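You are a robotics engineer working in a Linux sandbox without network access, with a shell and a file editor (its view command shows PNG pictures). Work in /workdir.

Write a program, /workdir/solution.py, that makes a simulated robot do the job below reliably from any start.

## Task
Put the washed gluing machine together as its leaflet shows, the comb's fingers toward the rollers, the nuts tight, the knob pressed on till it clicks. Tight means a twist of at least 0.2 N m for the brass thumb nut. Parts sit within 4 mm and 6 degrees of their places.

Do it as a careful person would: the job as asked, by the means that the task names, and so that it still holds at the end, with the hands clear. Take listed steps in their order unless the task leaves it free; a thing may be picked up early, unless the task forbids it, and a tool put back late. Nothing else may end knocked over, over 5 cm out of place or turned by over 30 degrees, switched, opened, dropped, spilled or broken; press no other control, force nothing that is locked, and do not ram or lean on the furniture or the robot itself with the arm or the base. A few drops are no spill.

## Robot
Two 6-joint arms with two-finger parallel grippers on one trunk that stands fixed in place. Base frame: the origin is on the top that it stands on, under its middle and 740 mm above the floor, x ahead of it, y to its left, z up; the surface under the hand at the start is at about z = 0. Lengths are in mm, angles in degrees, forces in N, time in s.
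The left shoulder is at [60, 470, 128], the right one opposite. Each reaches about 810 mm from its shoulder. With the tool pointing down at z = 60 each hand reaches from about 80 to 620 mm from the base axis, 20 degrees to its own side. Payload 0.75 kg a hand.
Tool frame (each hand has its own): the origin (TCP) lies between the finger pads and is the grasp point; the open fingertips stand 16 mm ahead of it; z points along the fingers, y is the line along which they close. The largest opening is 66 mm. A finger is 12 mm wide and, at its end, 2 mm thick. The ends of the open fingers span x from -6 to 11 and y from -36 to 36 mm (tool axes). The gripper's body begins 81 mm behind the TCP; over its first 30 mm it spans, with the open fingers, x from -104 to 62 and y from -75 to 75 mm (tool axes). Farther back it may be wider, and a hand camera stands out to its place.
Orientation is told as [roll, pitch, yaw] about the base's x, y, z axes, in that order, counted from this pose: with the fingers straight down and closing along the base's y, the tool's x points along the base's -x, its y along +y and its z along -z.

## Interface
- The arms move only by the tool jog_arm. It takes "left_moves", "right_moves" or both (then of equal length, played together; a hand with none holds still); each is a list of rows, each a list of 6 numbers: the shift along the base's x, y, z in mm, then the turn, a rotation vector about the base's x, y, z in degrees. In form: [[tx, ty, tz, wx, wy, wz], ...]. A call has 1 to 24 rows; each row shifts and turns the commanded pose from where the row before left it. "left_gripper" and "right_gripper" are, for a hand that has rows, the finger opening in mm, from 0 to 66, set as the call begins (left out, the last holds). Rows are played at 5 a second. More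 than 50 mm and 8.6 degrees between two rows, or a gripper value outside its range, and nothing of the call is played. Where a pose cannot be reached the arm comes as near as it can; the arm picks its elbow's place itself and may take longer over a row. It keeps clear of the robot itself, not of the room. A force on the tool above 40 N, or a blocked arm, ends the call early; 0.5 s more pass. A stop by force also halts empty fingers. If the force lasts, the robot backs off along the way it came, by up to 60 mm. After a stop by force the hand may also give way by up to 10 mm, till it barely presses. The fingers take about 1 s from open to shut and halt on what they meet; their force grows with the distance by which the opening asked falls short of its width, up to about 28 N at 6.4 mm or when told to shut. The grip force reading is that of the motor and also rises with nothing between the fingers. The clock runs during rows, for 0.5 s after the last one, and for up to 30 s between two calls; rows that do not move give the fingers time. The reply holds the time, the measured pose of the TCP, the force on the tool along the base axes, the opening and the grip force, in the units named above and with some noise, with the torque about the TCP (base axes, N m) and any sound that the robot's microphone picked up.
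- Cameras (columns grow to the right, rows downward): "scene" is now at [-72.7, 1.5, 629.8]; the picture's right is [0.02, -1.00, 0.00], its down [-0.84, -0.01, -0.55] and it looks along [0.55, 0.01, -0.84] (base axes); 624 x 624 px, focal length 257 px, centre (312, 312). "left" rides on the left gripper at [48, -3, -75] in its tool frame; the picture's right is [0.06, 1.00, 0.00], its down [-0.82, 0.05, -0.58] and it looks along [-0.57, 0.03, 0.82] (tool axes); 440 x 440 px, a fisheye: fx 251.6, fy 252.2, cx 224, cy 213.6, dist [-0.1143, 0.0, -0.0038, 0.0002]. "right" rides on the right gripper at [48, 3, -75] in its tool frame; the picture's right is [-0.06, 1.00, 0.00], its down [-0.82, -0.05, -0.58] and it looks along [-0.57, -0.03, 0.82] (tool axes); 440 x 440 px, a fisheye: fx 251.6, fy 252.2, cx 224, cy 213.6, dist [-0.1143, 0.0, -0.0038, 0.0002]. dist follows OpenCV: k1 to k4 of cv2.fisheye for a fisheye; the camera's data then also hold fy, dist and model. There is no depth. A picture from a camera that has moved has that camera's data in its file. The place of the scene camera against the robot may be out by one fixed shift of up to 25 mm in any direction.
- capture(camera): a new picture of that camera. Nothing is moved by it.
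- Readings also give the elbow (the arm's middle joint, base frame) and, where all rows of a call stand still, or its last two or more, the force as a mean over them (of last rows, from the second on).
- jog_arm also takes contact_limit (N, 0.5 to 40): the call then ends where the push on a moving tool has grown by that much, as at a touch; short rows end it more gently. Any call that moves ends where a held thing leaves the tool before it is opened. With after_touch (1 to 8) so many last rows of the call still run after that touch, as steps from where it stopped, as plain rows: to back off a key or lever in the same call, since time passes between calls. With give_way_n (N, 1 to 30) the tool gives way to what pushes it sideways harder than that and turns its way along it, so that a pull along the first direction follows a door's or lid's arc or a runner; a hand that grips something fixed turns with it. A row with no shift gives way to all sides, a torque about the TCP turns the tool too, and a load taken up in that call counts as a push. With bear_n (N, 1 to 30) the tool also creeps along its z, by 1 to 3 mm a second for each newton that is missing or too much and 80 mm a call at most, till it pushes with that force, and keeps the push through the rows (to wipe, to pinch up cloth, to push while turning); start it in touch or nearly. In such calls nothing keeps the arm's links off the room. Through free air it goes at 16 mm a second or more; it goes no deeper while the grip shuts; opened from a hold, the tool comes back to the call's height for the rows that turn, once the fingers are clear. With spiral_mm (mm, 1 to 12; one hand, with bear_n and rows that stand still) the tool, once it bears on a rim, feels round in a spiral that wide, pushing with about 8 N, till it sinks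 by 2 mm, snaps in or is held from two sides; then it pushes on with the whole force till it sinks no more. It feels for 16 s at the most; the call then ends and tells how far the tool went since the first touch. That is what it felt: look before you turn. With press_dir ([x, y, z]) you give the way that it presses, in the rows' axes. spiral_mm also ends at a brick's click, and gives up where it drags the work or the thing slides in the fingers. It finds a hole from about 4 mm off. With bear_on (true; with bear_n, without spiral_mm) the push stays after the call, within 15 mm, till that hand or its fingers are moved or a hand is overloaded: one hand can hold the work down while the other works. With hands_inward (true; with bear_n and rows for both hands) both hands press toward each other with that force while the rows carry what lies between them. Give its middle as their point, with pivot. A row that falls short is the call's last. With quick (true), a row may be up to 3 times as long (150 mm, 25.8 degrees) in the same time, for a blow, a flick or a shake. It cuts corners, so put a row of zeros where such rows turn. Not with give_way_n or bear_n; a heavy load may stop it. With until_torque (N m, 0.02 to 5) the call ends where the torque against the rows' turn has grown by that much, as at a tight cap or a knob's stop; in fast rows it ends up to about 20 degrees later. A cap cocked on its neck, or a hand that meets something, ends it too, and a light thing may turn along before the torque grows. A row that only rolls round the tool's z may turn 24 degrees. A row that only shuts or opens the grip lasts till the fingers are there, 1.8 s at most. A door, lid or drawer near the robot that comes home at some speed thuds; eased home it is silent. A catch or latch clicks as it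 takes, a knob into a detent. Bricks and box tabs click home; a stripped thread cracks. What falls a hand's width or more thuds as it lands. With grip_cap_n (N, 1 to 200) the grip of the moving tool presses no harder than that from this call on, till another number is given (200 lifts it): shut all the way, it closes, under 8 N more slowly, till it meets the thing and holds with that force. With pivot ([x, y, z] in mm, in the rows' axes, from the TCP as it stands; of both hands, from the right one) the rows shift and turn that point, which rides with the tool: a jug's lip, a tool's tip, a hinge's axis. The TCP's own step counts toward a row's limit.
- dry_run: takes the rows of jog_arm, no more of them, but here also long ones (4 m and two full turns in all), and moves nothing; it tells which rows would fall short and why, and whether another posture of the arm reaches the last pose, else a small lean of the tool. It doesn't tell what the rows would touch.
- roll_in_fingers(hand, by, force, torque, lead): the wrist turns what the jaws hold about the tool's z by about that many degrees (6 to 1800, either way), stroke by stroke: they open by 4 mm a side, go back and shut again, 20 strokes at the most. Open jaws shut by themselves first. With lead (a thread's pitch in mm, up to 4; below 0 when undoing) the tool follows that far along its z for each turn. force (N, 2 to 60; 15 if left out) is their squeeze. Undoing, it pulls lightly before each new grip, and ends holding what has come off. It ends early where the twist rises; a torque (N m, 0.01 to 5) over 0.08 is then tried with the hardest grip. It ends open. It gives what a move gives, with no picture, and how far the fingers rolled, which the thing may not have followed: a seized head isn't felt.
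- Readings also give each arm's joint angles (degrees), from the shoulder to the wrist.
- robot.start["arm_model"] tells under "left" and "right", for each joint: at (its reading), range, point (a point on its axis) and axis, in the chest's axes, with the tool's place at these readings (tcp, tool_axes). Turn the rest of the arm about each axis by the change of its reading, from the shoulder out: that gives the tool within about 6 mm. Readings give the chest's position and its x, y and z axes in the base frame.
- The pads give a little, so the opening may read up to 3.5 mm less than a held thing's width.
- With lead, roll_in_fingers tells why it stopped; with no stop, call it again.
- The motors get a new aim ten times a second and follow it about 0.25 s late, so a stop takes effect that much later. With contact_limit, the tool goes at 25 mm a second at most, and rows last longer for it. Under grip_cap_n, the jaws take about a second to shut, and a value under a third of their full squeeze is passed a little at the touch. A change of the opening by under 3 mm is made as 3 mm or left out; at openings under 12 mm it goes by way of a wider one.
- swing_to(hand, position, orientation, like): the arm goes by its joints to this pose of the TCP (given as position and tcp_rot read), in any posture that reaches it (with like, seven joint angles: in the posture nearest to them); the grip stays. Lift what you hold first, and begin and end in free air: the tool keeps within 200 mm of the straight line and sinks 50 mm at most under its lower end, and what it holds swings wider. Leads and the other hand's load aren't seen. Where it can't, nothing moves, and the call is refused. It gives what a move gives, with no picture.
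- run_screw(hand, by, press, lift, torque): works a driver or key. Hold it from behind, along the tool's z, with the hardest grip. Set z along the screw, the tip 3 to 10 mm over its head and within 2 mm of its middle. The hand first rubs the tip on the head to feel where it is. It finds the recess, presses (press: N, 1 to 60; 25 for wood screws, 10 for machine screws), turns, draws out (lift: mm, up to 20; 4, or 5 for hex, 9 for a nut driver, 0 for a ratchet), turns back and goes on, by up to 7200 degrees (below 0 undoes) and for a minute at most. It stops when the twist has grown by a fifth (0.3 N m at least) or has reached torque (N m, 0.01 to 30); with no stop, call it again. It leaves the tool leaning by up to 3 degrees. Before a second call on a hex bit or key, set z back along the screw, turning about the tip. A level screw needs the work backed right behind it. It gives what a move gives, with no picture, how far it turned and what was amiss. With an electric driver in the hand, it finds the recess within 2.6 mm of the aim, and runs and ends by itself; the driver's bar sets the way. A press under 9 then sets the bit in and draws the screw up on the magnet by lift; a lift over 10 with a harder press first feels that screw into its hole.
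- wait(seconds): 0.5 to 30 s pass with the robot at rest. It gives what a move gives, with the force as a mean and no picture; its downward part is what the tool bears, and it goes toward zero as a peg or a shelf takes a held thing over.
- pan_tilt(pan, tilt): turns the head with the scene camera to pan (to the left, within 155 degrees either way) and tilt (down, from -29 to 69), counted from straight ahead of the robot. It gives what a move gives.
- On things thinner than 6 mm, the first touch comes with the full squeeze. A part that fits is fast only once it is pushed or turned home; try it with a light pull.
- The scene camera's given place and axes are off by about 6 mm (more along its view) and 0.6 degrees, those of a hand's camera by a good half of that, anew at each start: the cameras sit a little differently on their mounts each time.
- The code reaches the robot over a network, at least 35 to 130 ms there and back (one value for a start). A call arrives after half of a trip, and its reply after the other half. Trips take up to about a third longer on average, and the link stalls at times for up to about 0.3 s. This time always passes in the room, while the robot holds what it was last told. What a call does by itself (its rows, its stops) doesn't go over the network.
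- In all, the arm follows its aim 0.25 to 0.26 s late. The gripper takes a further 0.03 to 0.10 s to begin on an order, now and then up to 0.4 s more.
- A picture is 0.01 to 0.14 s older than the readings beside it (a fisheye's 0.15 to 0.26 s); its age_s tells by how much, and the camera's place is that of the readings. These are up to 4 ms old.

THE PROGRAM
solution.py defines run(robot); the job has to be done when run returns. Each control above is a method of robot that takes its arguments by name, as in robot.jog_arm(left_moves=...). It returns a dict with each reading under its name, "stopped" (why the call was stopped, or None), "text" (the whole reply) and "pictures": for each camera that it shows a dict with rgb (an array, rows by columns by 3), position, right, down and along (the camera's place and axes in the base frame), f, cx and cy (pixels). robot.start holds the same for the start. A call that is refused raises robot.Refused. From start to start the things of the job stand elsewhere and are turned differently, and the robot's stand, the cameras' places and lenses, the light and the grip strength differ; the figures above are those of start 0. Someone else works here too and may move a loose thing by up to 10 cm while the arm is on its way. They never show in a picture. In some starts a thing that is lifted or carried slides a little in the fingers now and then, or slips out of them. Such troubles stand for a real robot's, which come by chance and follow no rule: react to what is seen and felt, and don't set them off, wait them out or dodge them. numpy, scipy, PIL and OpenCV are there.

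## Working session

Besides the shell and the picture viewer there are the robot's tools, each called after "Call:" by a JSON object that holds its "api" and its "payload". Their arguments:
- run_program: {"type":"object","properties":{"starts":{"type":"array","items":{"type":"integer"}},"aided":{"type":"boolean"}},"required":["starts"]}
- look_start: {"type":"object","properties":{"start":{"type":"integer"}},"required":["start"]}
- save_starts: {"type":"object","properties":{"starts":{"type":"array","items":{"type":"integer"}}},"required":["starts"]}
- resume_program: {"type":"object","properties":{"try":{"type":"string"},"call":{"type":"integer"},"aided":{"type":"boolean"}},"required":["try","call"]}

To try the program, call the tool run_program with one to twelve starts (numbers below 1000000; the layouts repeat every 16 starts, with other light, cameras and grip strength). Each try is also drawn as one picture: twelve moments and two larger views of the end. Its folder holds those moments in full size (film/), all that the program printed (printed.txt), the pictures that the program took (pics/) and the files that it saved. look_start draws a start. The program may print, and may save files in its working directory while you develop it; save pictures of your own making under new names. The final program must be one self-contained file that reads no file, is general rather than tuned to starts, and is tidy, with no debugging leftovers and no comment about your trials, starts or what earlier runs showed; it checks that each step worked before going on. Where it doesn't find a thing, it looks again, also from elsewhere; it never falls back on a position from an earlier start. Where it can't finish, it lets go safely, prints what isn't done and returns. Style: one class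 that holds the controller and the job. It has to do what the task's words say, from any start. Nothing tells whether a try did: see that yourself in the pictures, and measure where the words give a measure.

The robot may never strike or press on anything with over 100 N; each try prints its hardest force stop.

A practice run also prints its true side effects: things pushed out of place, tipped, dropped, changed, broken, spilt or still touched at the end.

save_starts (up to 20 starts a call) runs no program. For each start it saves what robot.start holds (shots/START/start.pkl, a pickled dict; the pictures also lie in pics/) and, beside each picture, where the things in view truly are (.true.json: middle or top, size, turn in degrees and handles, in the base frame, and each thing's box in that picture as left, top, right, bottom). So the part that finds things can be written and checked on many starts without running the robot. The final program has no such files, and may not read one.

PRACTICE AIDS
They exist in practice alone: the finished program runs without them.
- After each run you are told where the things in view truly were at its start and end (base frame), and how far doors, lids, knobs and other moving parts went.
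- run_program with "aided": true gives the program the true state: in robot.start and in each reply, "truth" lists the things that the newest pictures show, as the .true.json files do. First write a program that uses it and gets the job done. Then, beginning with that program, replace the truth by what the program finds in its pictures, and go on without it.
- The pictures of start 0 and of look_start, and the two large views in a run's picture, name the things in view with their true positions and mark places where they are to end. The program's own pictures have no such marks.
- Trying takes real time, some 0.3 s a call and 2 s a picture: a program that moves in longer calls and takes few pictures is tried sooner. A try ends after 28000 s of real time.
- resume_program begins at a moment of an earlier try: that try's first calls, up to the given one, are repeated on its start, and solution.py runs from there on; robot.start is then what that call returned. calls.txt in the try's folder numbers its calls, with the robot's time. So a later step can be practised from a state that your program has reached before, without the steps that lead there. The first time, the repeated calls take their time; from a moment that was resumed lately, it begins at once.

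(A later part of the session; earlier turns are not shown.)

```bash
cd /workdir; cat src/10_geometry.py src/20_models.py
```

```text
"""Put the gluing machine together with two soft arms and their cameras.

Lengths are in mm and angles in degrees.  Poses are 4 x 4 matrices; "world" is the robot's base
frame, "machine" has its origin on the table under the middle slots, x to the rear, y to the left.
"""
import contextlib
import functools
import itertools
import math
from types import SimpleNamespace as Record

import cv2
import numpy as np
from scipy.spatial.transform import Rotation

AXES = np.eye(3)
Setback = RuntimeError  # a step did not go as planned and has to be taken up again


# ---------------------------------------------------------------------------------- poses

def rigid(rotation, at=(0, 0, 0)):
    matrix = np.eye(4)
    matrix[:3, :3], matrix[:3, 3] = rotation, at
    return matrix


def spin(axis, angle):
    """Rotation matrix about the x (0), y (1) or z (2) axis."""
    c, s = math.cos(math.radians(angle)), math.sin(math.radians(angle))
    return np.array((((1, 0, 0), (0, c, -s), (0, s, c)), ((c, 0, s), (0, 1, 0), (-s, 0, c)),
                     ((c, -s, 0), (s, c, 0), (0, 0, 1)))[axis])


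def pose(x=0, y=0, z=0, roll=0, pitch=0, yaw=0):
    return rigid(spin(2, yaw) @ spin(1, pitch) @ spin(0, roll), (x, y, z))


def inverse(matrix):
    return rigid(matrix[:3, :3].T, -matrix[:3, 3] @ matrix[:3, :3])


def carry(matrix, points):
    return points @ matrix[:3, :3].T + matrix[:3, 3]


def twist(step):
    """The pose made of a shift and a rotation vector."""
    return rigid(Rotation.from_rotvec(step[3:], degrees=True).as_matrix(), step[:3])


def between(first, second):
    """Shift and rotation vector, in the outer axes, that lead from one pose to another."""
    turn = Rotation.from_matrix(second[:3, :3] @ first[:3, :3].T).as_rotvec(degrees=True)
    return np.r_[second[:3, 3] - first[:3, 3], turn]


def moved(matrix, step):
    """The pose shifted, and turned about its own origin, in the outer axes."""
    return rigid(twist(step)[:3, :3] @ matrix[:3, :3], matrix[:3, 3] + step[:3])


def lifted(matrix, height):
    return rigid(matrix[:3, :3], matrix[:3, 3] + (0, 0, height))


def norm(vector):
    return np.linalg.norm(vector, axis=-1)


def unit(vector):
    return vector / norm(vector)[..., None]


def spread(sigmas, rotation=AXES):
    """Covariance of a small pose change whose deviations are given along the rotation's axes."""
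    both = np.kron(np.eye(2), rotation)
    return both @ np.diag(np.square(sigmas)) @ both.T


# ---------------------------------------------------------------------------------- the arms

SHOULDERS = {"left": np.array((60., 470, 128)), "right": np.array((60., -470, 128))}
UPPER_ARM, FOREARM, HAND = 305.94, 300.0, 199.8
UPPER_CORNERS = np.array(((-22, 40, 0), (-22, -40, 0)))  # of the housing at the upper arm's bend
JOINT_RANGE = np.array(((-135, -62, 14, -100, 14, -168), (135, 78, 150, 100, 121, 168)))
AIM_RANGE = JOINT_RANGE + np.array(((-5,), (5,)))
FRICTION = np.array((0.28, 0.55, 0.42, 0.12, 0.15, 0.28))  # how far each joint trails its aim
SOFTNESS = np.array((0.72, 0.22, 0.22, 0.75, 0.5, 0.6))  # and how far it gives, per N m
TIP = np.array((3.9, 0, 15.2))  # middle of the fingertips, tool axes
DOWN = pose(pitch=180)


def limbs(hand, q):
    """Elbow, wrist and tool pose at these joint angles."""
    upper = spin(2, q[0]) @ spin(1, q[1])
    fore = upper @ spin(1, q[2])
    elbow = SHOULDERS[hand] + UPPER_ARM * upper[:, 2]
    wrist = elbow + FOREARM * fore[:, 2]
    rotation = fore @ spin(2, q[3]) @ spin(1, q[4]) @ spin(2, q[5])
    return elbow, wrist, rigid(rotation, wrist + HAND * rotation[:, 2])


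def forward(hand, q):
    return limbs(hand, q)[2]


def joints(hand, tool):
    """Elbow-up joint angles for a tool pose; out of reach, those of the stretched arm."""
    x, y, z = tool[:3, 3] - HAND * tool[:3, 2] - SHOULDERS[hand]
    cosine = (x * x + y * y + z * z - UPPER_ARM ** 2 - FOREARM ** 2) / (2 * UPPER_ARM * FOREARM)
    bend = math.acos(min(max(cosine, -1), 1))
    lean = math.atan2(math.hypot(x, y), z) - math.atan2(
        FOREARM * math.sin(bend), UPPER_ARM + FOREARM * math.cos(bend))
    arm = np.degrees((math.atan2(y, x), lean, bend))
    m = (spin(2, arm[0]) @ spin(1, arm[1] + arm[2])).T @ tool[:3, :3]
    return np.r_[arm, np.degrees((math.atan2(m[1, 2], m[0, 2]), math.acos(min(m[2, 2], 1)),
                                  math.atan2(m[2, 1], -m[2, 0])))]


def in_rows(hand, start, end):
    """Joint angles on the way to the end, in steps that are short enough for a row."""
    step = between(forward(hand, start), forward(hand, end))
    turn = norm(step[3:]) / (8.2 if norm(step[:3]) > 1e-6 else 23)
    return np.linspace(start, end, int(max(norm(step[:3]) / 46, turn)) + 2)[1:]


def giving(hand, q, point, force):
    """How far beyond these joint angles the aims must lie for a point of the tool to push with a force."""
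    levers = [carry(forward(hand, q + step), point) - carry(forward(hand, q), point) for step in 0.01 * np.eye(6)]
    return SOFTNESS * (np.array(levers) @ force) / math.radians(0.01) / 1000


def in_range(q):
    return bool(np.all((q > JOINT_RANGE[0]) & (q < JOINT_RANGE[1])))


def confined(q, limits):
    """Joint angles brought within limits; an arm that is stretched too far keeps its direction."""
    return np.clip(q + max(limits[0, 2] - q[2], 0) * np.array((0, -0.5, 1, 0, -0.5, 0)), *limits)


def flexed(q, errors):
    """True joint angles from the motors' readings: offsets plus give under the hand's weight."""
    a, b, c, d = np.radians((q[1], q[1] + q[2], q[3], q[4]))
    weight = (0, math.sin(a) + math.sin(b), math.sin(b), -math.sin(b) * math.sin(c) * math.sin(d),
              math.sin(b) * math.cos(c) * math.cos(d) + math.cos(b) * math.sin(d), 0)
    return q + errors[:6] + errors[6:12] * weight


def finger_section(z, gap):
    """Corners of one finger's cross-section at this z of the tool."""
    back = TIP[2] - z
    near = np.interp(back, (0, 59, 67), (8.7, 20.5, 31.5))
    inner, outer = gap / 2 + 0.1 * back, gap / 2 + min(2.1 + 0.44 * back, 28)
    far = max(-1 - 0.366 * back, -28)
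    return np.array(((far, inner, z), (near, inner, z), (near, outer, z), (far, outer, z)))


def grid(*spans, step):
    """Points on the surface of a box."""
    ticks = [np.linspace(a, b, int((b - a) / step) + 2) for a, b in spans]
    points = np.stack(np.meshgrid(*ticks), -1).reshape(-1, len(spans))
    return points[(np.abs(points[..., None] - np.array(spans)) < 1e-6).any((1, 2))]


HAND_BODY = np.vstack([grid(*box, step=7) for box in (
    ((-24, 26), (-76, 76), (-116, -74)), ((-105, -56), (-23, 23), (-138, -96)),
    ((33, 63), (-14, 14), (-98, -66)))] + [grid((-40, 40), (-35, 35), (-235, -116), step=14)])


@functools.lru_cache(None)
def hand_points(gap):
    """Points all over the gripper, in tool axes."""
    points = [HAND_BODY]
    for z in np.r_[TIP[2] + 0.5, 13:-12:-4, -12:-82:-7]:
        (x0, y0, _), _, (x1, y1, _), _ = finger_section(z, gap)
        ring = grid((x0, x1), (y0, y1), step=3.5 if z > -12 else 6)
        points += [np.c_[ring * (1, side), np.full(len(ring), z)] for side in (1, -1)]
    return np.vstack(points)


# ---------------------------------------------------------------------------------- shapes

def across(axis):
    return [a for a in range(3) if a != axis]


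def circle(rod, level, count):
    """Points and tangents on a rod's rim; a rod is (axis, a, b, low, high, radius)."""
    axis, a, b, _, _, radius = rod
    u, v = AXES[across(axis)]
    turn = (np.arange(count)[:, None] + 0.5) * 2 * np.pi / count
    return ((a + radius * np.cos(turn)) * u + (b + radius * np.sin(turn)) * v + level * AXES[axis],
            np.cos(turn) * v - np.sin(turn) * u)


def line(start, end, step):
    count = max(round(norm(end - start) / step), 1)
    return (start + np.outer((np.arange(count) + 0.5) / count, end - start),
            np.tile(unit(end - start), (count, 1)))


def inside(shape, points):
    def within(rod):
        axis, a, b, low, high, radius = rod
        return ((norm(points[:, across(axis)] - (a, b)) < radius)
                & (points[:, axis] > low) & (points[:, axis] < high))

    solid = ((points[:, None] > shape.boxes[..., 0])
             & (points[:, None] < shape.boxes[..., 1])).all(2).any(1)
    for rod in shape.rods:
        solid |= within(rod)
    for rod in shape.holes:
        solid &= ~within(rod)
    return solid


def make_shape(boxes=(), rods=(), holes=(), lines=(), step=1.5):
    """A solid of boxes and rods less bored holes, with its sharp edges and its convex pieces."""
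    def ordered(rod):
        return (*rod[:3], *sorted(rod[3:5]), rod[5])

    def chunks(low, high):
        ticks = np.linspace(low, high, int((high - low) / 45) + 2)
        return list(zip(ticks, ticks[1:]))

    shape = Record(boxes=np.sort(np.reshape(boxes, (-1, 3, 2)).astype(float)), step=step, pieces=[],
                   rods=[ordered(rod) for rod in rods], holes=[ordered(rod) for rod in holes])
    edges = [line(np.array(a, float), np.array(b, float), step) for a, b in lines]
    for box in shape.boxes:
        corners = np.array(list(itertools.product(*box)))
        edges += [line(a, b, step) for a, b in itertools.combinations(corners, 2)
                  if np.count_nonzero(a != b) == 1]
        shape.pieces += [np.array(list(itertools.product(*spans)))
                         for spans in itertools.product(*(chunks(*span) for span in box))]
    for rod in shape.rods + shape.holes:
        edges += [circle(rod, end, max(round(6.3 * rod[5] / step), 8)) for end in rod[3:5]]
    for rod in shape.rods:
        shape.pieces += [np.vstack([circle(rod, end, 16)[0] for end in ends])
                         for ends in chunks(*rod[3:5])]
    points, tangents = map(np.vstack, zip(*edges))
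    u = unit(np.cross(tangents, (0.53, 0.31, 0.79)))
    v = np.cross(tangents, u)
    filled = sum(inside(shape, points + 0.25 * (math.cos(t) * u + math.sin(t) * v)).astype(int)
                 for t in np.arange(16) * np.pi / 8)
    sharp = (filled % 16 > 0) & (np.abs(filled - 8) > 1)
    shape.points, shape.tangents = points[sharp], tangents[sharp]
    return shape


def outline(shape, eye):
    """Edge points and tangents of a shape, with the rods' contours as seen from the eye."""
    edges = [(shape.points, shape.tangents)]
    for axis, a, b, low, high, radius in shape.rods:
        u, v = AXES[across(axis)]
        da, db = eye @ u - a, eye @ v - b
        for side in (1, -1):
            turn = math.atan2(db, da) + side * math.acos(min(radius / math.hypot(da, db), 1))
            foot = (a + radius * math.cos(turn)) * u + (b + radius * math.sin(turn)) * v
            edges.append(line(foot + low * AXES[axis], foot + high * AXES[axis], shape.step))
    return map(np.vstack, zip(*edges))


def hidden(shape, eye, points, shrink=0.15):
    """Which points the shape hides from the eye."""
    ray = points - eye
    ray[np.abs(ray) < 1e-9] = 1e-9
    mask = np.zeros(len(points), bool)
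    for box in shape.boxes:
        near, far = (box[:, 0] + shrink - eye) / ray, (box[:, 1] - shrink - eye) / ray
        enter, leave = np.minimum(near, far).max(1), np.maximum(near, far).min(1)
        mask |= (enter < leave) & (enter < 1) & (leave > 0)
    for axis, a, b, low, high, radius in shape.rods:
        flat, offset = ray[:, across(axis)], eye[across(axis)] - (a, b)
        square, mixed = (flat * flat).sum(1), flat @ offset
        root = np.sqrt(np.maximum(mixed ** 2 - square * (offset @ offset - (radius - shrink) ** 2), 0))
        near, far = (np.array([[low + shrink], [high - shrink]]) - eye[axis]) / ray[:, axis]
        enter = np.maximum((-mixed - root) / square, np.minimum(near, far))
        leave = np.minimum((root - mixed) / square, np.maximum(near, far))
        mask |= (enter < leave) & (enter < 1) & (leave > 0)
    return mask


# ---------------------------------------------------------------------------------- the machine

SIDES = (1, -1)
PLATE = ((-62, -49.6, 74), (-49.6, -42.4, 56), (-42.4, -34, 74), (-34, -12.6, 111),
         (-12.6, 12.6, 36), (12.6, 34, 111), (34, 37.4, 74), (37.4, 46.6, 48),
         (46.6, 62, 74))  # a side plate's columns: from x, to x, top
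FOOT = (72, 125, 8)  # half the depth and width of the frame's foot, and its height
SIDE_PLATES = make_shape([(a, b, 95 * side, 105 * side, FOOT[2], top) for side in SIDES for a, b, top in PLATE],
                         [(2, x, 100 * side, 111, 133.5, 3) for side in SIDES for x in (-25, 25)])
FRAME = make_shape([((-FOOT[0], FOOT[0]), (-FOOT[1], FOOT[1]), (0, FOOT[2])), *SIDE_PLATES.boxes],
                   SIDE_PLATES.rods, step=2.5)
LABEL = make_shape([(-65, -51, -32, 32, 7, 8)])  # on the foot, and of much the same colour as brass


def make_kind(name, colour, count, shape, plan, rests, grips, flips=(), axis=None, play=(1.5, 1, 1),
              trim=None, stands=None, falls=()):
    """A sort of part.  Its own axes are those of the machine when it is in place.

    The plan is its rough width and length from above.  A rest is its height, roll and pitch as it is
    laid out, and the play is how far these may be off; the stands are the rests in which it may be
    set down, and the falls those in which it may land.  Flips, and turns about the axis, leave the
    part as it was.  The trim is the colour of its thin pieces, and how far along it they reach.
    """
    turns = [np.eye(4)]
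    if axis is not None:
        turns = [rigid(spin(axis, angle)) for angle in range(0, 360, 15)]
    for flip in flips:
        turns += [rigid(spin(flip, 180)) @ turn for turn in turns]
    coats = [(colour, shape.pieces)]
    if trim:
        thin = [np.sort(np.ptp(piece, axis=0))[1] < 17 and np.abs(piece[:, 1]).max() < trim[1]
                for piece in shape.pieces]
        coats = [(tint, [piece for piece, flag in zip(shape.pieces, thin) if flag == wanted])
                 for tint, wanted in ((colour, False), (trim[0], True))]
    rests, stands, falls = ([pose(0, 0, *rest) for rest in group] for group in (rests, stands or rests, falls))
    return Record(name=name, coats=coats, count=count, shape=shape, plan=plan, grips=grips, holds=None,
                  rests=rests, stands=stands, falls=falls, play=play, axis=axis, turns=turns,
                  cloud=np.unique(np.vstack(shape.pieces + [shape.points[::4]]).round(1), axis=0))


def grip(point, closing, width, cost=0, bite=0):
    """The fingertips reach to a point of a part, or a bite beyond it, and close along this direction."""
    return Record(point=point, closing=closing, width=width, cost=cost, bite=bite)


def block(half, grooves):
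    """A bearing or a spacer: a core between two flanges, grooved for the shafts."""
    return make_shape(
        [(-12, 12, -5.85, 5.85, -half, half)] + [(-16, 16, 5.85 * s, 9.5 * s, -half, half) for s in SIDES],
        holes=[(1, 0, half * end, -9.5, 9.5, 5.6) for end in grooves],
        lines=[((5.6 * s, -9.5, half * end), (5.6 * s, 9.5, half * end)) for s in SIDES for end in grooves])


def roller(body, shaft, collars, right_end=-112):
    return make_shape(rods=[(1, 0, 0, -70, 70, body), (1, 0, 0, right_end, -70, shaft), (1, 0, 0, 70, 112, shaft)]
                      + [(1, 0, 0, *collar) for collar in collars], step=2)


X, Y, Z = AXES
BEARING = make_kind(
    "bearing", "yellow", 4, block(8, (1,)), (28, 22), [(8, 0, 0), (8, 180, 0)],
    [grip((0, 0, 0), Y, 19), grip((0, 0, -2.6), Y, 19), grip((0, 0, 0), X, 32, 8)], (2,),
    stands=[(8, 0, 0), (8, 180, 0), (16, 0, 90)], falls=[(16, 0, 90), (9.5, 90, 0)])
SPACER = make_kind(
    "spacer", "pale", 2, block(21, SIDES), (30, 24), [(21, 0, 0)],
    [grip((0, 0, 9), Y, 19), grip((0, 0, 9), X, 32, 8)], (0, 2), falls=[(16, 0, 90), (9.5, 90, 0)])
CAP = make_kind(
    "cap bar", "black", 2,
    make_shape([(-35, 35, -9, 9, -6, 6)], holes=[(2, 25 * s, 0, -6, 6, 4) for s in SIDES]),
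    (70, 18), [(6, 0, 0)], [grip((0, 0, 0), Y, 18, bite=1), grip((0, 0, 0), Z, 12, 8)], (0, 2),
    stands=[(6, 0, 0), (13.5, 45, 0)], falls=[(9, 90, 0)])
NUT = make_kind(
    "nut", "yellow", 4,
    make_shape(rods=[(2, 0, 0, -3.5, 6.5, 12.45), (2, 0, 0, -6.5, -3.5, 7)], holes=[(2, 0, 0, -6.5, 6.5, 3.6)]),
    (24, 24), [(6.5, 0, 0)], [grip((0, 0, -2.5), Y, 25.5), grip((0, 0, 1.5), Y, 25.5, 6)], axis=2,
    stands=[(6.5, 0, 0), (12.5, 90, 0)], falls=[(6.5, 180, 0), (12.5, 90, 0)])
PAN = make_kind(
    "pan", "pale", 1,
    make_shape([(-34, 34, -80, 80, -14, -12)] + [(32 * s, 34 * s, -80, 80, -12, 14) for s in SIDES]
               + [(-32, 32, 78 * s, 80 * s, -12, 14) for s in SIDES], step=2.5),
    (70, 160), [(14, 0, 0)], [grip((33, 0, 0), X, 2)], (2,))
PAN.coats = [("pale", [grid((-34, 34), (-80, 80), (14, 14), step=80)])]  # its outside mirrors the mat
BRASS = make_kind(
    "brass roller", "yellow", 1, roller(25.8, 5, ((86, 90, 8.2), (-90, -86, 8.2), (-114, -112, 8.2)), -128),
    (52, 140), [(38, 0, 0)], [grip((0, 0, 0), X, 52, bite=5)], axis=1, play=(5, 2, 1), trim=("shaft", 200),
    stands=[(26, 0, 0)], falls=[(26, 0, 0)])
RUBBER = make_kind(
    "rubber roller", "black", 1, roller(16, 5, ((86, 90, 8.2), (-90, -86, 8.2))),
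    (32, 140), [(28, 0, 0)], [grip((0, 0, 0), X, 32, bite=5)], (2,), axis=1, play=(5, 2, 1), trim=("shaft", 200),
    stands=[(16, 0, 0)], falls=[(16, 0, 0)])
STEEL = make_kind(
    "steel roller", "mirror", 1, roller(15, 4, ((90.3, 94.2, 7.3), (-94.2, -90.3, 7.3))),
    (30, 140), [(27, 0, 0)], [grip((0, 0, 0), X, 30, bite=3)], (2,), axis=1, play=(5, 2, 1), trim=("shaft", 200),
    stands=[(15, 0, 0)], falls=[(15, 0, 0)])
COMB = make_kind(
    "comb", "mirror", 1,
    make_shape([(-2.65, 2.65, -111, 111, -11, 11)] + [(-6.3, 6.3, 90.2 * s, 93.5 * s, -11, 11) for s in SIDES]
               + [(2.65, 25, y - 3, y + 3, 1, 3) for y in (-54, -27, 27, 54)], step=2),
    (5, 222), [(13, 0, 0), (24, 0, 0), (10, 0, -90), (15, 0, 44), (18, 0, 130)],
    [grip((0, 0, -2), X, 5.3), grip((10, 0, 2), Y, 60, 25, bite=2), grip((0, 0, 0), Z, 22, 8, bite=1.5)],
    play=(6, 3, 10), trim=("blade", 80),
    stands=[(11, 0, 0), (6.3, 0, -90)], falls=[(11, 180, 0)])
KNOB = make_kind(
    "knob", "black", 1, make_shape(rods=[(1, 0, 0, -14, 14, 20.5)], holes=[(1, 0, 0, 0, 14, 6.2)]),
    (40, 28), [(31, 0, 0)], [grip((0, 0, 0), X, 41, bite=3)], axis=1, play=(3, 3, 1),
    stands=[(20.5, 0, 0)], falls=[(20.5, 0, 0), (14, 90, 0)])
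KINDS = (BRASS, RUBBER, STEEL, PAN, COMB, KNOB, CAP, SPACER, BEARING, NUT)


def make_step(kind, seat, gates, past=4, rub=False, back=Z, nudge=(0, 0, 0), drop=0, room=0, slack=3,
              lean=(0, 57)):
    """A part and its seat in the machine.

    It goes in against 'back' and may catch at the gates, so far short of its seat; it is through
    one when it is seen 'past' it, and some parts may be rubbed through.  Once in, it is nudged by
    so much.  Where the hand has no room at the seat it is let go 'drop' short of it, give or take
    the slack; the hand's pose is planned 'room' above it, leaning by an angle in the span 'lean'.
    """
    hover = max(gates[0] + 25, 155 - seat[2, 3]) if back[2] else gates[0] + 20
    return Record(kind=kind, seat=seat, gate=gates[0], gates=gates, back=back, hover=hover, past=past, rub=rub,
                  nudge=np.array(nudge), drop=drop, room=room, lean=lean, slack=slack, misses=0)


TIGHT = 0.2  # N m, for a nut
STROKE = 160  # the wrist turns a nut from so far on one side to so far on the other
NUT_PAD = TIP - (3, 0, 0)  # a nut has to be held near the tool's axis
STEPS = (  # in the leaflet's order
    [make_step(BEARING, pose(0, 100 * s, 44), [75], nudge=(0, 4 * s, 0), drop=6, room=8, slack=4.5) for s in SIDES]
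    + [make_step(PAN, pose(0, 0, 22), [10], past=3, drop=1, room=4, slack=3),
       make_step(BRASS, pose(0, 0, 52), [8.2], past=3, rub=True, slack=5.5),
       make_step(COMB, pose(-46, 0, 67), [18], rub=True),
       make_step(STEEL, pose(42, 0, 52), [29.3], rub=True, drop=14, room=33, slack=7)]
    + [make_step(SPACER, pose(0, 100 * s, 73), [59], nudge=(0, 4 * s, 0)) for s in SIDES]
    + [make_step(RUBBER, pose(0, 0, 94), [8.2], past=3, rub=True, slack=5.5)]
    + [make_step(BEARING, pose(0, 100 * s, 102, roll=180), [17]) for s in SIDES]
    + [make_step(CAP, pose(0, 100 * s, 117), [22.5, 10], rub=True) for s in SIDES]
    + [make_step(NUT, pose(x, 100 * s, 129.5), [11.5], past=1.6, lean=(0, 3)) for s in SIDES for x in (25, -25)]
    + [make_step(KNOB, pose(0, -127, 52), [15], back=-Y, lean=(25, 57))])
```

```bash
cd /workdir; cat src/30_vision.py
```

```text
# ---------------------------------------------------------------------------------- pictures

MARGIN = 48  # the widest search in a picture, in pixels
GAMMA = 1.8  # a blurred edge lies in its true place only in linear light
BLANK, BURNT, MAT, YELLOW, WOOD, RED, BLACK, DIM, PALE = range(9)  # the tints that pixels are sorted by
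EVIDENCE = {"yellow": np.float32((0, 0.1, -1, 1, -0.2, -1, -0.3, -0.3, -0.1)),  # of each tint for a colour
            "pale": np.float32((0, 0.5, -1, -0.5, -0.7, -1, -0.5, 0.3, 1)),
            "mirror": np.float32((0, 0.9, -0.6, -0.5, -0.5, -1, -0.2, 0.3, 1)),
            "shaft": np.float32((0, 1, -1.5, -0.5, -1, -1, 1, 2, 2)),
            "blade": np.float32((0, 0.5, -2, 5, 0.5, -1, 0, 0, 0)),
            "black": np.float32((0, 0, -1, -1, -0.7, -0.7, 1, 0.7, -0.2))}


def make_view(picture, fingers=None, mat=None):
    """A picture with its lens, its camera's pose as given, and the maps that are read from it."""
    rgb = np.asarray(picture["rgb"], np.float32)
    u, _, v = np.linalg.svd(np.array([picture[k] for k in ("right", "down", "along")], float).T)
    view = Record(pose=rigid(u @ v, picture["position"]), bend=picture.get("dist"), rgb=rgb,
                  focal=np.array((picture["f"], picture.get("fy", picture["f"]))),
                  centre=np.array((picture["cx"], picture["cy"])) - 0.5,
                  light=cv2.GaussianBlur((rgb + 6) ** GAMMA, (0, 0), 0.6))
    view.free = np.zeros(rgb.shape[:2], bool)
    view.free[3:-3, 3:-3] = True
    if view.bend is not None:
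        rows, columns = np.indices(view.free.shape)
        view.free &= np.hypot(columns - view.centre[0], rows - view.centre[1]) < 231
    if fingers:
        view.free &= ~finger_mask(view, *fingers)
    paint(view, mat)
    return view


def paint(view, mat=None):
    """Sort the pixels by their colour beside that of the green mat, and map the edges by direction.

    The mat is the greenest thing in sight, or the one that is like the mat of an earlier view.
    """
    rgb = cv2.GaussianBlur(view.rgb, (0, 0), 0.7) + 12
    logs = np.log(rgb)
    lit = view.free & (rgb[..., 1] > 65) & (rgb.max(2) < 260)
    hues = cv2.blur(logs[..., ::2] - logs[..., 1:2], (5, 5))
    if mat is None:
        alike = lit & (hues[..., 0] < np.percentile(hues[lit, 0], 4) + 0.07)
    else:
        alike = lit & (norm(hues - (mat[::2] - mat[1])) < 0.08)
    view.mat = np.median(logs[alike], 0) if mat is None or alike.sum() > 4000 else mat
    logs -= view.mat
    warm, cool = logs[..., 0] - logs[..., 1], logs[..., 2] - logs[..., 1]
    view.tints = np.select(
        (~view.free,
         (cool < -0.14) & (cool < -0.72 * warm),
         (warm > 0.29) & (cool < -0.2 * warm),
         warm > 0.33,
         logs[..., 1] < -0.85,
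         warm + np.maximum(cool, 0) < 0.11,
         rgb.max(2) > 260,
         logs[..., 1] < -0.55),
        (BLANK, YELLOW, WOOD, RED, BLACK, MAT, BURNT, DIM), PALE)
    soft = cv2.GaussianBlur(16 * np.sqrt(view.rgb + 6), (0, 0), 1)
    right, down = (cv2.Sobel(soft, cv2.CV_32F, *order, scale=1 / 8) for order in ((1, 0), (0, 1)))
    steps = np.array([norm(right * math.cos(t) + down * math.sin(t)) for t in np.arange(8) * np.pi / 8])
    steps = np.maximum(steps - np.roll(steps, 4, 0), 0)
    view.edges = steps / (steps + 6)


def pixels(view, points):
    """Where points in camera axes show."""
    if view.bend is None:
        return points[..., :2] / np.maximum(points[..., 2:], 1) * view.focal + view.centre
    radius = norm(points[..., :2]) + 1e-9
    angle = np.minimum(np.arctan2(radius, points[..., 2]), 1.45)
    bent = angle * np.polyval((*view.bend[::-1], 1), angle * angle)
    return points[..., :2] * (bent / radius)[..., None] * view.focal + view.centre


def project(view, points):
    return pixels(view, carry(inverse(view.pose), points))


def rays(view, places):
    """Unit directions, in camera axes, in which pixels look."""
    flat = (np.asarray(places, float) - view.centre) / view.focal
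    bent = norm(flat) + 1e-9
    angle = np.arctan(bent)
    for _ in range(0 if view.bend is None else 12):
        angle = np.minimum(bent / np.polyval((*view.bend[::-1], 1), angle * angle), 1.45)
    return np.concatenate((flat * (np.sin(angle) / bent)[..., None], np.cos(angle)[..., None]), -1)


def on_level(view, places, height):
    """World points at this height that the pixels show."""
    ray = rays(view, places) @ view.pose[:3, :3].T
    return view.pose[:3, 3] + ray * (height - view.pose[2, 3]) / np.minimum(ray[..., 2:], -0.05)


def sample(mask, places):
    """A picture-sized map at these pixels; zero outside the picture."""
    spots = np.rint(places).astype(int)
    within = ((spots >= 0) & (spots < mask.shape[::-1])).all(-1)
    return mask[spots[..., 1] * within, spots[..., 0] * within] * within


def fill(size, polygons, grow=0):
    mask = np.zeros(size, np.uint8)
    for polygon in polygons:
        cv2.fillConvexPoly(mask, cv2.convexHull(np.rint(polygon * 8).astype(np.int32)), 1, shift=3)
    return cv2.dilate(mask, disc(grow)) > 0


def disc(radius):
    return cv2.getStructuringElement(cv2.MORPH_ELLIPSE, (2 * radius + 1, 2 * radius + 1))


def silhouette(view, shape, place, grow=0):
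    seen = inverse(view.pose) @ place
    return fill(view.free.shape, [pixels(view, carry(seen, piece)) for piece in shape.pieces], grow)


def finger_mask(view, mount, gap):
    levels = (TIP[2], 5, -10, -25, -36, -44, -52, -62, -81)
    pieces = [np.vstack((finger_section(a, gap), finger_section(b, gap))) * (1, side, 1)
              for side in SIDES for a, b in zip(levels, levels[1:])]
    pieces += [np.array(list(itertools.product((-30, 10), (y, y + 20), (-81, -90))))
               for y in range(-80, 80, 20)]
    return fill(view.free.shape, [pixels(view, carry(inverse(mount), p)) for p in pieces], 2)


def edge_peaks(view, points, tangents, reach):
    """Search across model edges (camera axes) for steps in colour.

    Gives the steps' offsets in pixels and their signed sizes, how each offset changes when its
    point moves, and the edge's pixels per mm.
    """
    places = pixels(view, points)
    slopes = np.stack([pixels(view, points + 0.05 * axis) - places for axis in AXES], 2) / 0.05
    along = np.einsum("nij,nj->ni", slopes, tangents)
    scale = norm(along) + 1e-9
    along /= scale[:, None]
    normal = np.c_[-along[:, 1], along[:, 0]]
    offsets = np.arange(-reach - 1, reach + 1.01, 0.5)
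    spots = places[:, None] + offsets[:, None] * normal[:, None]
    profile = sum(cv2.remap(view.light, (spots + k * along[:, None]).astype(np.float32), None,
                            cv2.INTER_CUBIC, borderMode=cv2.BORDER_REPLICATE) for k in (-1, 0, 1)) / 3
    change = profile[:, 2:] - profile[:, :-2]
    size = norm(change)
    before, here, after = size[:, :-2], size[:, 1:-1], size[:, 2:]
    peak = (here > before) & (here >= after)
    found = offsets[2:-2] + 0.25 * (before - after) / np.minimum(before - 2 * here + after, -1e-6)
    root = 16 * np.maximum(profile, 1) ** (0.5 / GAMMA)
    return (found * peak, norm(root[:, 3:-1] - root[:, 1:-3]) * peak * np.sign(change.sum(2))[:, 1:-1],
            np.einsum("ni,nij->nj", normal, slopes), scale)


def solve_edges(found, strength, slopes, weight, stiffness, offset, reach):
    """The small pose change that lays edges on nearby steps, and what the steps tell about it."""
    step = np.zeros(6)
    for width in np.geomspace(0.6 * reach, max(0.2 * reach, 0.6), 6):
        share = strength * np.exp(-0.5 * ((found - (slopes @ step)[:, None]) / width) ** 2)
        total = share.sum(1)
        trust = weight * total / (total + 0.15) / max(width, 1) ** 2
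        information = slopes.T @ (slopes * trust[:, None])
        pull = slopes.T @ (trust * (share * found).sum(1) / (total + 1e-9))
        step = np.linalg.solve(information + stiffness, pull - stiffness @ offset)
    hits = (strength * np.exp(-0.5 * ((found - (slopes @ step)[:, None]) / 0.8) ** 2)).max(1)
    return step, information, hits


def in_sight(view, shape, place, others=()):
    """World points and tangents of those edges of a shape that the picture should show."""
    eye = carry(inverse(place), view.pose[:3, 3])
    points, tangents = outline(shape, eye)
    keep = sample(view.free, project(view, carry(place, points)))
    keep &= norm(np.cross(tangents, unit(points - eye))) > 0.25
    keep[keep] = ~hidden(shape, eye, points[keep])
    points, tangents = carry(place, points[keep]), tangents[keep] @ place[:3, :3].T
    for other, where in others:
        back = inverse(where)
        keep = ~hidden(other, carry(back, view.pose[:3, 3]), carry(back, points), 0)
        points, tangents = points[keep], tangents[keep]
    return points, tangents


def fit_edges(view, shape, guess, doubt, others=(), reaches=(6, 4, 2.5), start=None):
    """Refine a shape's world pose, given with this covariance, on the edges in the picture."""
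    fit = Record(pose=guess if start is None else start, score=0, length=0)
    stiffness, turn = np.linalg.inv(doubt), view.pose[:3, :3]
    for reach in reaches:
        points, tangents = in_sight(view, shape, fit.pose, others)
        if len(points) < 8:
            return Record(pose=guess, score=0, length=0)
        found, size, slopes, scale = edge_peaks(
            view, carry(inverse(view.pose), points), tangents @ turn, reach)
        slopes = slopes @ turn.T
        slopes = np.c_[slopes, np.radians(np.cross(points - fit.pose[:3, 3], slopes))]
        weight = np.minimum(scale * shape.step / 2.5, 1)
        step, fit.information, hits = solve_edges(
            found, size ** 2 / (size ** 2 + 64), slopes, weight / 2, stiffness,
            between(guess, fit.pose), reach)
        fit.pose, fit.length = moved(fit.pose, step), weight.sum()
        fit.score = hits @ weight / fit.length
    return fit


def fit_fingers(view, mount, gap):
    """The camera's true pose in the tool, from the outline of the open, empty fingers."""
    corners = ((8.67, 0, 15.2), (-0.96, 0, 15.2), (-20.4, 5.4, -38), (8.67, 2.1, 15.2), (16.9, 20.2, -26))
    a, b, c, d, e = np.array(corners) + (0, gap / 2, 0)
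    points, tangents = map(np.vstack, zip(line(a, b, 1.2), line(b, c, 2), line(e, d, 1.6)))
    points = np.vstack((points, points * (1, -1, 1)))
    tangents = np.vstack((tangents, tangents * (-1, 1, -1)))
    stiffness, tool = np.linalg.inv(spread((5, 5, 5, 0.1, 0.1, 0.1))), inverse(mount)
    for reach in (24, 14, 8, 4, 2.5):
        seen = carry(tool, points)
        found, size, slopes, _ = edge_peaks(view, seen, tangents @ tool[:3, :3].T, reach)
        size = np.maximum(size, 0)
        step, _, _ = solve_edges(
            found, size ** 2 / (size ** 2 + 225), np.c_[slopes, np.radians(np.cross(seen, slopes))],
            1, stiffness, between(np.eye(4), tool @ mount), reach)
        tool = twist(step) @ tool
    return inverse(tool)


def blobs(mask, least):
    """The connected patches of a mask that have at least so many pixels, largest first."""
    _, labels, stats, _ = cv2.connectedComponentsWithStats(mask.astype(np.uint8))
    areas = stats[1:, cv2.CC_STAT_AREA]
    return [labels == k + 1 for k in np.argsort(-areas) if areas[k] >= least]


def middle(mask):
    return np.argwhere(mask).mean(0)[::-1]


def edge_match(view, shape, place, radius, others=()):
    """How well a shape's edges lie on the picture's, for each shift of up to so many pixels."""
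    points, tangents = in_sight(view, shape, place, others)
    places = project(view, points)
    along = project(view, points + 0.1 * tangents) - places
    direction = np.rint(np.arctan2(along[:, 0], -along[:, 1]) * 8 / np.pi).astype(int) % 8
    if getattr(view, "padded", None) is None:
        view.padded = np.pad((view.edges - 0.25) * view.free, ((0, 0), (MARGIN, MARGIN), (MARGIN, MARGIN)))
    windows = np.lib.stride_tricks.sliding_window_view(view.padded, (2 * radius + 1,) * 2, (1, 2))
    columns, rows = np.rint(places).astype(int).T + MARGIN - radius
    weight = np.float32(np.minimum(norm(along) * 10 * shape.step, 2.5))
    return np.tensordot(weight, windows[direction, rows, columns], 1)


def best_shift(scores):
    row, column = np.unravel_index(scores.argmax(), scores.shape)
    return np.array((column, row)) - len(scores) // 2, scores[row, column]


def shifted(view, place, shift, level=False):
    """A pose moved so that it shows these pixels further on: round the camera, or on its level."""
    spot = project(view, place[:3, 3])
    if level:
        return rigid(place[:3, :3], on_level(view, spot + shift, place[2, 3]))
    turn = np.degrees(np.cross(rays(view, spot), rays(view, spot + shift)))
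    return view.pose @ twist(np.r_[0, 0, 0, turn]) @ inverse(view.pose) @ place


def find_frame(view, guess, doubt):
    """The frame's pose in this view when it is only roughly known."""
    starts = []
    for yaw, height in itertools.product(range(-9, 10, 3), (0, -12, 12)):
        start = lifted(guess @ pose(yaw=yaw), height)
        shift, score = best_shift(edge_match(view, FRAME, start, 45))
        starts.append((score, shifted(view, start, shift)))
    starts.sort(key=lambda pair: -pair[0])
    return max((fit_edges(view, FRAME, guess, doubt, (), (9, 6, 4, 2.5), start) for _, start in starts[:6]),
               key=lambda fit: fit.score)
```

```bash
cd /workdir; cat src/35_detect.py src/40_table.py
```

```text
# ---------------------------------------------------------------------------------- finding parts

def seeds(view, kind, centre, radius):
    """Places and headings where, seen from above, a patch has the colour and the size of a kind."""
    def box(image, size):
        return cv2.boxFilter(image, -1, tuple(int(side / cell) | 1 for side in size[::-1]),
                             normalize=False, borderType=cv2.BORDER_CONSTANT)

    cell, plan = 2, np.array(kind.plan)
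    half = int((radius + plan.max() / 2) / cell) + 8
    rows, columns = (np.indices((2 * half + 1,) * 2) - half) * cell
    points = np.stack((rows + centre[0], columns + centre[1], 0 * rows + kind.rests[0][2, 3]), -1)
    top = sample(EVIDENCE[kind.coats[0][0]][view.rest], project(view, points))
    best, heading = np.full(top.shape, -1.), np.zeros(top.shape)
    near, far = np.maximum(plan, 24) + 12, np.maximum(plan, 24) + 24
    inner, gap, outer = (box(np.ones((201, 201)), size)[100, 100] for size in (plan, near, far))
    for yaw in np.arange(0, 180, max(45 * plan.min() / plan.max(), 2)):
        turn = cv2.getRotationMatrix2D((half, half), -yaw, 1)
        turned = cv2.warpAffine(top, turn, top.shape)
        alike = np.maximum(turned, 0)
        score = box(turned, plan) / inner - (box(alike, far) - box(alike, near)) / (outer - gap)
        score = cv2.warpAffine(score, turn, top.shape, flags=cv2.INTER_LINEAR | cv2.WARP_INVERSE_MAP)
        heading[score > best] = yaw
        best = np.maximum(best, score)
    best[np.hypot(rows, columns) > radius] = -1
    found = []
    while best.max() > 0.2 and len(found) < kind.count + 3:
        peak = np.unravel_index(best.argmax(), best.shape)
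        found.append((points[peak], heading[peak]))
        offsets = (points - points[peak]) @ spin(2, heading[peak])
        best[(np.abs(offsets[..., :2]) < 0.3 * plan + 16).all(-1)] = -1
    return found


def tint_match(view, kind, place, radius):
    """How much a part's silhouette covers of its colours, for each shift of up to so many pixels."""
    seen, total = inverse(view.pose) @ place, 0
    for colour, pieces in kind.coats:
        pieces = [pixels(view, carry(seen, piece)) for piece in pieces]
        low, high = np.vstack(pieces).min(0).astype(int) - 1, np.vstack(pieces).max(0).astype(int) + 2
        mask = fill((high - low)[::-1], [piece - low for piece in pieces])
        tints = cv2.warpAffine(view.rest, np.c_[np.eye(2), radius - low], high - low + 2 * radius,
                               flags=cv2.INTER_NEAREST)
        total += cv2.matchTemplate(EVIDENCE[colour][tints], np.float32(mask), cv2.TM_CCORR)
    return total


def tilt(kind, place, other):
    """By what angle a part stands differently in two poses, whatever its heading."""
    ups = np.array([place[2, :3] @ turn[:3, :3] for turn in kind.turns])
    if kind.axis is None:
        return math.degrees(math.acos(np.clip((ups @ other[2, :3]).max(), -1, 1)))
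    slopes = np.arccos(np.clip(np.r_[other[2, kind.axis], ups[:, kind.axis]], -1, 1))
    return math.degrees(np.abs(slopes[1:] - slopes[0]).min())


def floor(view, point):
    """The height of what is under a point: the frame's foot or the table."""
    return FOOT[2] * (np.abs(carry(inverse(view.machine), point)[:2]) < FOOT[:2]).all()


def at_rest(view, kind, place):
    """Whether a part lies as it was laid out, or flat on the floor, and not on some other thing."""
    height = place[2, 3] - floor(view, place[:3, 3])
    return any(abs(height - rest[2, 3]) < kind.play[0] + 2 and tilt(kind, place, rest) < 3 + 2 * max(kind.play[1:])
               for rest in kind.rests + kind.falls)


def rest_doubt(view, kind, place, shift=4, turn=6, most=10):
    height, roll, pitch = np.minimum(kind.play if at_rest(view, kind, place) else (6, 10, 10), most)
    return spread((shift, shift, height, roll, pitch, turn), spin(2, heading_of(place)))


def heading_of(place):
    x, y = place[:2, 1] if abs(place[2, 1]) < 0.7 else place[:2, 0]
    return math.degrees(math.atan2(-x, y))


def blades_shown(view, place):
    """The share of a comb's brass blades that shows where it should."""
    points = np.array(list(itertools.product((5, 8, 12, 16, 20, 23), np.add.outer((-54, -27, 27, 54), (-2, 2)).flat, (1, 3))))
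    points = points[~hidden(COMB.shape, carry(inverse(place), view.pose[:3, 3]), points, 0.01)]
    tints = sample(view.tints, project(view, carry(place, points)))
    return np.isin(tints, (YELLOW, WOOD)).sum() / (np.count_nonzero(tints) + 8)


def judge(view, kind, fit):
    """Rate a fitted part: its merit against rivals for the same pixels, and its quality by itself."""
    fit.kind, fit.mask = kind, silhouette(view, kind.shape, fit.pose)
    scale = view.focal[0] / norm(fit.pose[:3, 3] - view.pose[:3, 3])
    near, far = (cv2.dilate(np.uint8(fit.mask), disc(int(k + k * scale))) > 0 for k in (2, 4))
    inner, ring = (EVIDENCE[kind.coats[0][0]][view.tints[mask & view.open]] for mask in (fit.mask, far & ~near))
    fit.shown = len(inner) / max(fit.mask.sum(), 1) * np.mean(sample(view.open | view.covered, project(view, carry(fit.pose, kind.cloud))))
    total = tint_match(view, kind, fit.pose, 0).item()
    fit.merit = (fit.score - 0.3) * fit.length + total / (4 + 4 * scale)
    lowest = carry(fit.pose, kind.cloud)[:, 2].min()
    fit.merit *= np.clip(1.25 + lowest / 20, 0.5, 1)
    fit.inner, fit.ring = total / (len(inner) + 1), np.maximum(ring, 0).sum() / (len(ring) + 1)
    fit.quality = fit.score + min(fit.inner, 0.9) - fit.ring
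    if kind is COMB and blades_shown(view, fit.pose) < 0.36:
        fit.quality -= 0.3
    if not at_rest(view, kind, fit.pose):
        fit.merit *= 0.85
        fit.quality -= 0.1 + max(lowest - 18, 0) / max(kind.plan)
    fit.scale = scale
    return fit


def slid(view, kind, place, reach, others):
    """A part's pose slid on its level, by up to so many mm, to where it suits the view best; and how well."""
    radius = min(int(view.focal[0] / norm(place[:3, 3] - view.pose[:3, 3]) * reach) + 2, MARGIN)
    shift, score = best_shift(edge_match(view, kind.shape, place, radius, others)
                              + tint_match(view, kind, place, radius) / 4)
    return shifted(view, place, shift, level=True), score


def track(view, kind, place, others):
    """The fit of a part that was last seen in this pose."""
    start, _ = slid(view, kind, place, 6, others)
    return judge(view, kind, fit_edges(view, kind.shape, start, rest_doubt(view, kind, start, 3, 4, 3), others))


def match(view, kind, rests, point, yaw, others):
    """The best fit of a kind of part near a seed, in one of these rests."""
    length, fits = max(kind.plan), []
    for rest in rests:
        rest = lifted(rest, floor(view, point))
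        spot = on_level(view, project(view, point), rest[2, 3]) if length < 100 else point
        swings = range(0, 180, 15) if length < 50 else (-3, 0, 3)
        if kind.axis is not None and abs(rest[2, kind.axis]) > 0.9:
            swings = (0,)
        alike = any(np.allclose(rest @ turn, pose(yaw=180) @ rest) for turn in kind.turns)
        for end in (0,) if alike else (0, 180):
            starts = [slid(view, kind, pose(*spot[:2], yaw=yaw + swing + end) @ rest, 5 + length / 9, others)
                      for swing in swings]
            for start, _ in sorted(starts, key=lambda pair: -pair[1])[:1 + (len(starts) > 3)]:
                fit = fit_edges(view, kind.shape, start, rest_doubt(view, kind, start), others,
                                (6, 4, 3, 2.5) if length > 100 else (4, 3, 2.5))
                fits.append(judge(view, kind, fit))
    return max(fits, key=lambda fit: fit.merit)


def propped(view, fit, others):
    """Improve the fit of a part that may have come to lie on other things, higher up or aslant."""
    kind, wide = fit.kind, spread((6, 6, 10, 10, 10, 6))
    for _ in range(5 * (fit.score < 0.6 and fit.quality > 0.5)):
        fits = [fit]
        for rise, slope, lean, yaw in ((0, 0, 0, 0), (15, 0, 0, 0), (35, 0, 0, 0), (8, 12, 0, 0), (8, -12, 0, 0),
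                                       (0, 0, 25, 0), (0, 0, -25, 0), (0, 0, 0, 7), (0, 0, 0, -7), (0, 0, 0, 180)):
            start = moved(fit.pose @ pose(yaw=yaw), np.r_[0, 0, 0, spin(2, heading_of(fit.pose)) @ (slope, lean, 0)])
            start[:3, 3] = on_level(view, project(view, start[:3, 3]), start[2, 3] + rise)
            start, _ = slid(view, kind, start, 5 + max(kind.plan) / 9, others)
            fits.append(judge(view, kind, fit_edges(view, kind.shape, start, wide, others, (8, 6, 4, 2.5))))
        fit = max(fits, key=lambda other: other.merit)
        if fit.merit < 1.01 * fits[0].merit:
            break
    return fit


def clash(first, second, fallen):
    """Whether two fits claim the same pixels.  A fallen part may lie on one of another colour."""
    colours = {fit.kind.coats[0][0].replace("mirror", "pale") for fit in (first, second)}
    if len(colours) > 1 and {first.kind.name, second.kind.name} & fallen:
        return False
    return (first.mask & second.mask).sum() > 0.4 * min(first.mask.sum(), second.mask.sum())


def find_parts(view, kinds, centre, radius, others, fallen, known=()):
    """The parts that a view shows round a place: known ones, and any of these kinds.

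    The other things are the frame and what is fitted to it.  Parts of the kinds that have fallen may
    lie in any way, also on the frame's foot or on another part.
    """
    frame, *fitted = (silhouette(view, shape, place, 2) for shape, place in others)
    if fallen:
        frame = (silhouette(view, SIDE_PLATES, view.machine, 2) & (view.tints == RED)
                 | silhouette(view, LABEL, view.machine, 2))
    view.covered = np.any([frame, view.walled] + fitted, 0)
    view.open = view.free & ~view.covered
    view.rest = np.uint8(view.tints * view.open)
    fits = [track(view, part.kind, part.pose, others) for part in known]
    for kind in kinds:
        rests = kind.rests
        if kind.name in fallen:
            rests = [lifted(rest, height) for rest in rests + kind.falls for height in (0, 9)]
        matches = [match(view, kind, rests, *seed, others) for seed in seeds(view, kind, centre, radius)]
        fits += [propped(view, fit, others) for fit in matches] if kind.name in fallen else matches
    found = []
    for fit in sorted(fits, key=lambda fit: -fit.merit):
        sunk = inside(FRAME, carry(inverse(view.machine) @ lifted(fit.pose, 3), fit.kind.cloud)).mean()
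        if fit.quality > 1 and fit.shown > 0.5 and sunk < 0.1 and not any(clash(fit, other, fallen) for other in found):
            found.append(fit)
    return found


def bored_end(view, place):
    """Which end (1 or -1) of a knob's outline has the bore, by the face in view; None if neither shows."""
    eye = carry(inverse(place), view.pose[:3, 3])
    if abs(eye[1]) - 14 < 0.2 * norm(eye):
        return None
    end = np.sign(eye[1])
    hub, rim = (np.median(sample(view.rgb.sum(2) + 10, project(view, carry(place, np.vstack(
        [circle((1, 0, 0, 0, 0, radius), 14 * end, 16)[0] for radius in radii]))))) for radii in ((1, 2.5, 4), (9, 12, 15)))
    return end if hub < 0.8 * rim else -end


def fit_held(view, kind, grasp, width, others):
    """How a part sits in the fingers, which may have let it slide or swing since it sat so."""
    def refine(slip):
        guess = view.tool @ pose(*TIP) @ slip @ pose(*-TIP) @ grasp
        lever = np.eye(6)
        lever[:3, 3:] = np.radians(np.cross(AXES, carry(view.tool, TIP) - guess[:3, 3]))
        fit = fit_edges(view, kind.shape, guess, lever @ doubt @ lever.T, others)
        fit.merit = fit.score + (0.8 * (blades_shown(view, fit.pose) - 0.7) if kind is COMB else 0)
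        return fit

    doubt = spread((2, 0.8, 2, 1 if width > 10 else 4, 4, 1), view.tool[:3, :3])
    fit = refine(np.eye(4))
    if fit.length > 30 and fit.merit < 0.62:
        fits = [refine(pose(x, 0, z, pitch=k * (6 if kind is COMB else 12)))
                for x, z, k in itertools.product((-5, 0, 5), (-5, 0, 5), range(-2, 3))]
        fit = max([fit] + [other for other in fits if other.length > 0.7 * fit.length
                           and other.merit > max(fit.merit, 0.45) + 0.1], key=lambda other: other.merit)
    return nearest(kind, inverse(view.tool) @ fit.pose, grasp) if fit.score > 0.35 else grasp, fit


def colour_shown(view, kind, place, others):
    """How much of a part's colour there is where other things leave it in sight, from -1 to 1."""
    colour, pieces = kind.coats[0]
    points = carry(place, np.vstack([piece.mean(0) + share * (piece - piece.mean(0))
                                     for piece in pieces for share in (0.2, 0.4, 0.6, 0.75, 0.85)]))
    for other, where in others:
        back = inverse(where)
        points = points[~hidden(other, carry(back, view.pose[:3, 3]), carry(back, points), 0)]
    tints = sample(view.tints, project(view, points))
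    return EVIDENCE[colour][tints].sum() / (np.count_nonzero(tints) + 2)


def fit_seated(view, step, place, others):
    """Where a part truly is that should sit at this place; None if it isn't seen there."""
    fits = [fit_edges(view, step.kind.shape, moved(place, np.r_[short * step.back, 0, 0, 0]),
                      spread((1, 2, 3, 2, 2, 1)), others) for short in (0, 6, 12, 18)]
    for fit in fits:
        fit.colour = colour_shown(view, step.kind, fit.pose, others)
        fit.merit = (fit.score + fit.colour / 2 + 0.15 * (fit is fits[0])) * (fit.length > 0.7 * fits[0].length)
    fit = max(fits, key=lambda fit: fit.merit)
    view.seated = fits  #dev
    return nearest(step.kind, fit.pose, place) if fit.merit > 0.52 else None

# ---------------------------------------------------------------------------------- the table

MAP_CORNER, MAP_SIZE = np.array((-320, -900)), (1150, 1750)  # maps have one cell per mm
SPAN = 440  # how far to the left of the frame its parts may lie
PARKED = {"left": pose(350, 440, 280) @ DOWN, "right": pose(340, -400, 280) @ DOWN}


def cells(points):
    """Map pixels (column, row) under world points."""
    return (points[..., :2] - MAP_CORNER)[..., ::-1]


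def below(heights, points):
    rows, columns = np.clip(points[..., :2] - MAP_CORNER + 0.5, 0, np.subtract(MAP_SIZE, 1)).astype(int).T
    return heights[rows, columns].T


def stamp(heights, shape, place):
    """Raise a height map to the top of a shape."""
    for piece in shape.pieces:
        points = carry(place, piece)
        low = np.maximum(cells(points).min(0).astype(int) - 1, 0)
        high = cells(points).max(0).astype(int) + 3
        patch = heights[low[1]:high[1], low[0]:high[0]]
        if patch.size:
            mask = fill(patch.shape, [cells(points) - low])
            patch[mask] = np.maximum(patch[mask], points[:, 2].max())


def wall_distance(unknown, bare, machine):
    """Map of the distance to what is tall: the leaflet, the walls, the mast and all that lies unseen.

    Beside the robot's own body, where the cameras see little, the walls are taken to run straight on.
    """
    own = np.zeros(MAP_SIZE, np.uint8)
    cv2.circle(own, cells(machine[:3, 3]).astype(int), 170, 1, -1)
    unknown = cv2.morphologyEx(np.uint8(unknown), cv2.MORPH_CLOSE, np.ones((61, 61)))
    unknown[bare | (own > 0)] = 0
    unknown[:210 - MAP_CORNER[0]] = unknown[210 - MAP_CORNER[0]]
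    unknown = cv2.morphologyEx(unknown, cv2.MORPH_OPEN, np.ones((41, 41)))
    labels = cv2.connectedComponents(unknown)[1]
    tall = np.uint8(np.isin(labels, np.r_[labels[-1], labels[:, 0], labels[:, -1]]) & (unknown > 0))
    cv2.line(tall, cells(np.zeros(2)).astype(int), cells(np.array((-90, 0))).astype(int), 1, 50)
    return sum(sign * cv2.distanceTransform(mask, cv2.DIST_L2, 5) for sign, mask in ((1, 1 - tall), (-1, tall)))


def on_table(points, walls):
    """Whether a part with these points can be one of ours: off the walls and off the robot's feet."""
    middle = points.mean(0)[:2]
    return bool(below(walls, middle) > 12 and middle[0] > -30 and norm(middle) > 55
                and all(norm(middle - foot[:2]) > 115 for foot in SHOULDERS.values()))


def room(hand, q, points, heights, walls):
    """How far an arm, and these points of its tool, keep from the heights, the walls and its foot."""
    elbow, wrist, tool = limbs(hand, q)
    corners = carry(pose(*SHOULDERS[hand], yaw=q[0]), 300 * spin(1, q[1] - 11.3)[:, 2] + UPPER_CORNERS)
    points = carry(tool, points)
    return min((points[:, 2] - below(heights, points)).min(),
               below(walls, np.vstack((points, corners))).min() - 10,
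               below(walls, np.linspace(elbow, wrist, 5)).min() - 32,
               norm(points[:, :2] - SHOULDERS[hand][:2]).min() - 85)
```

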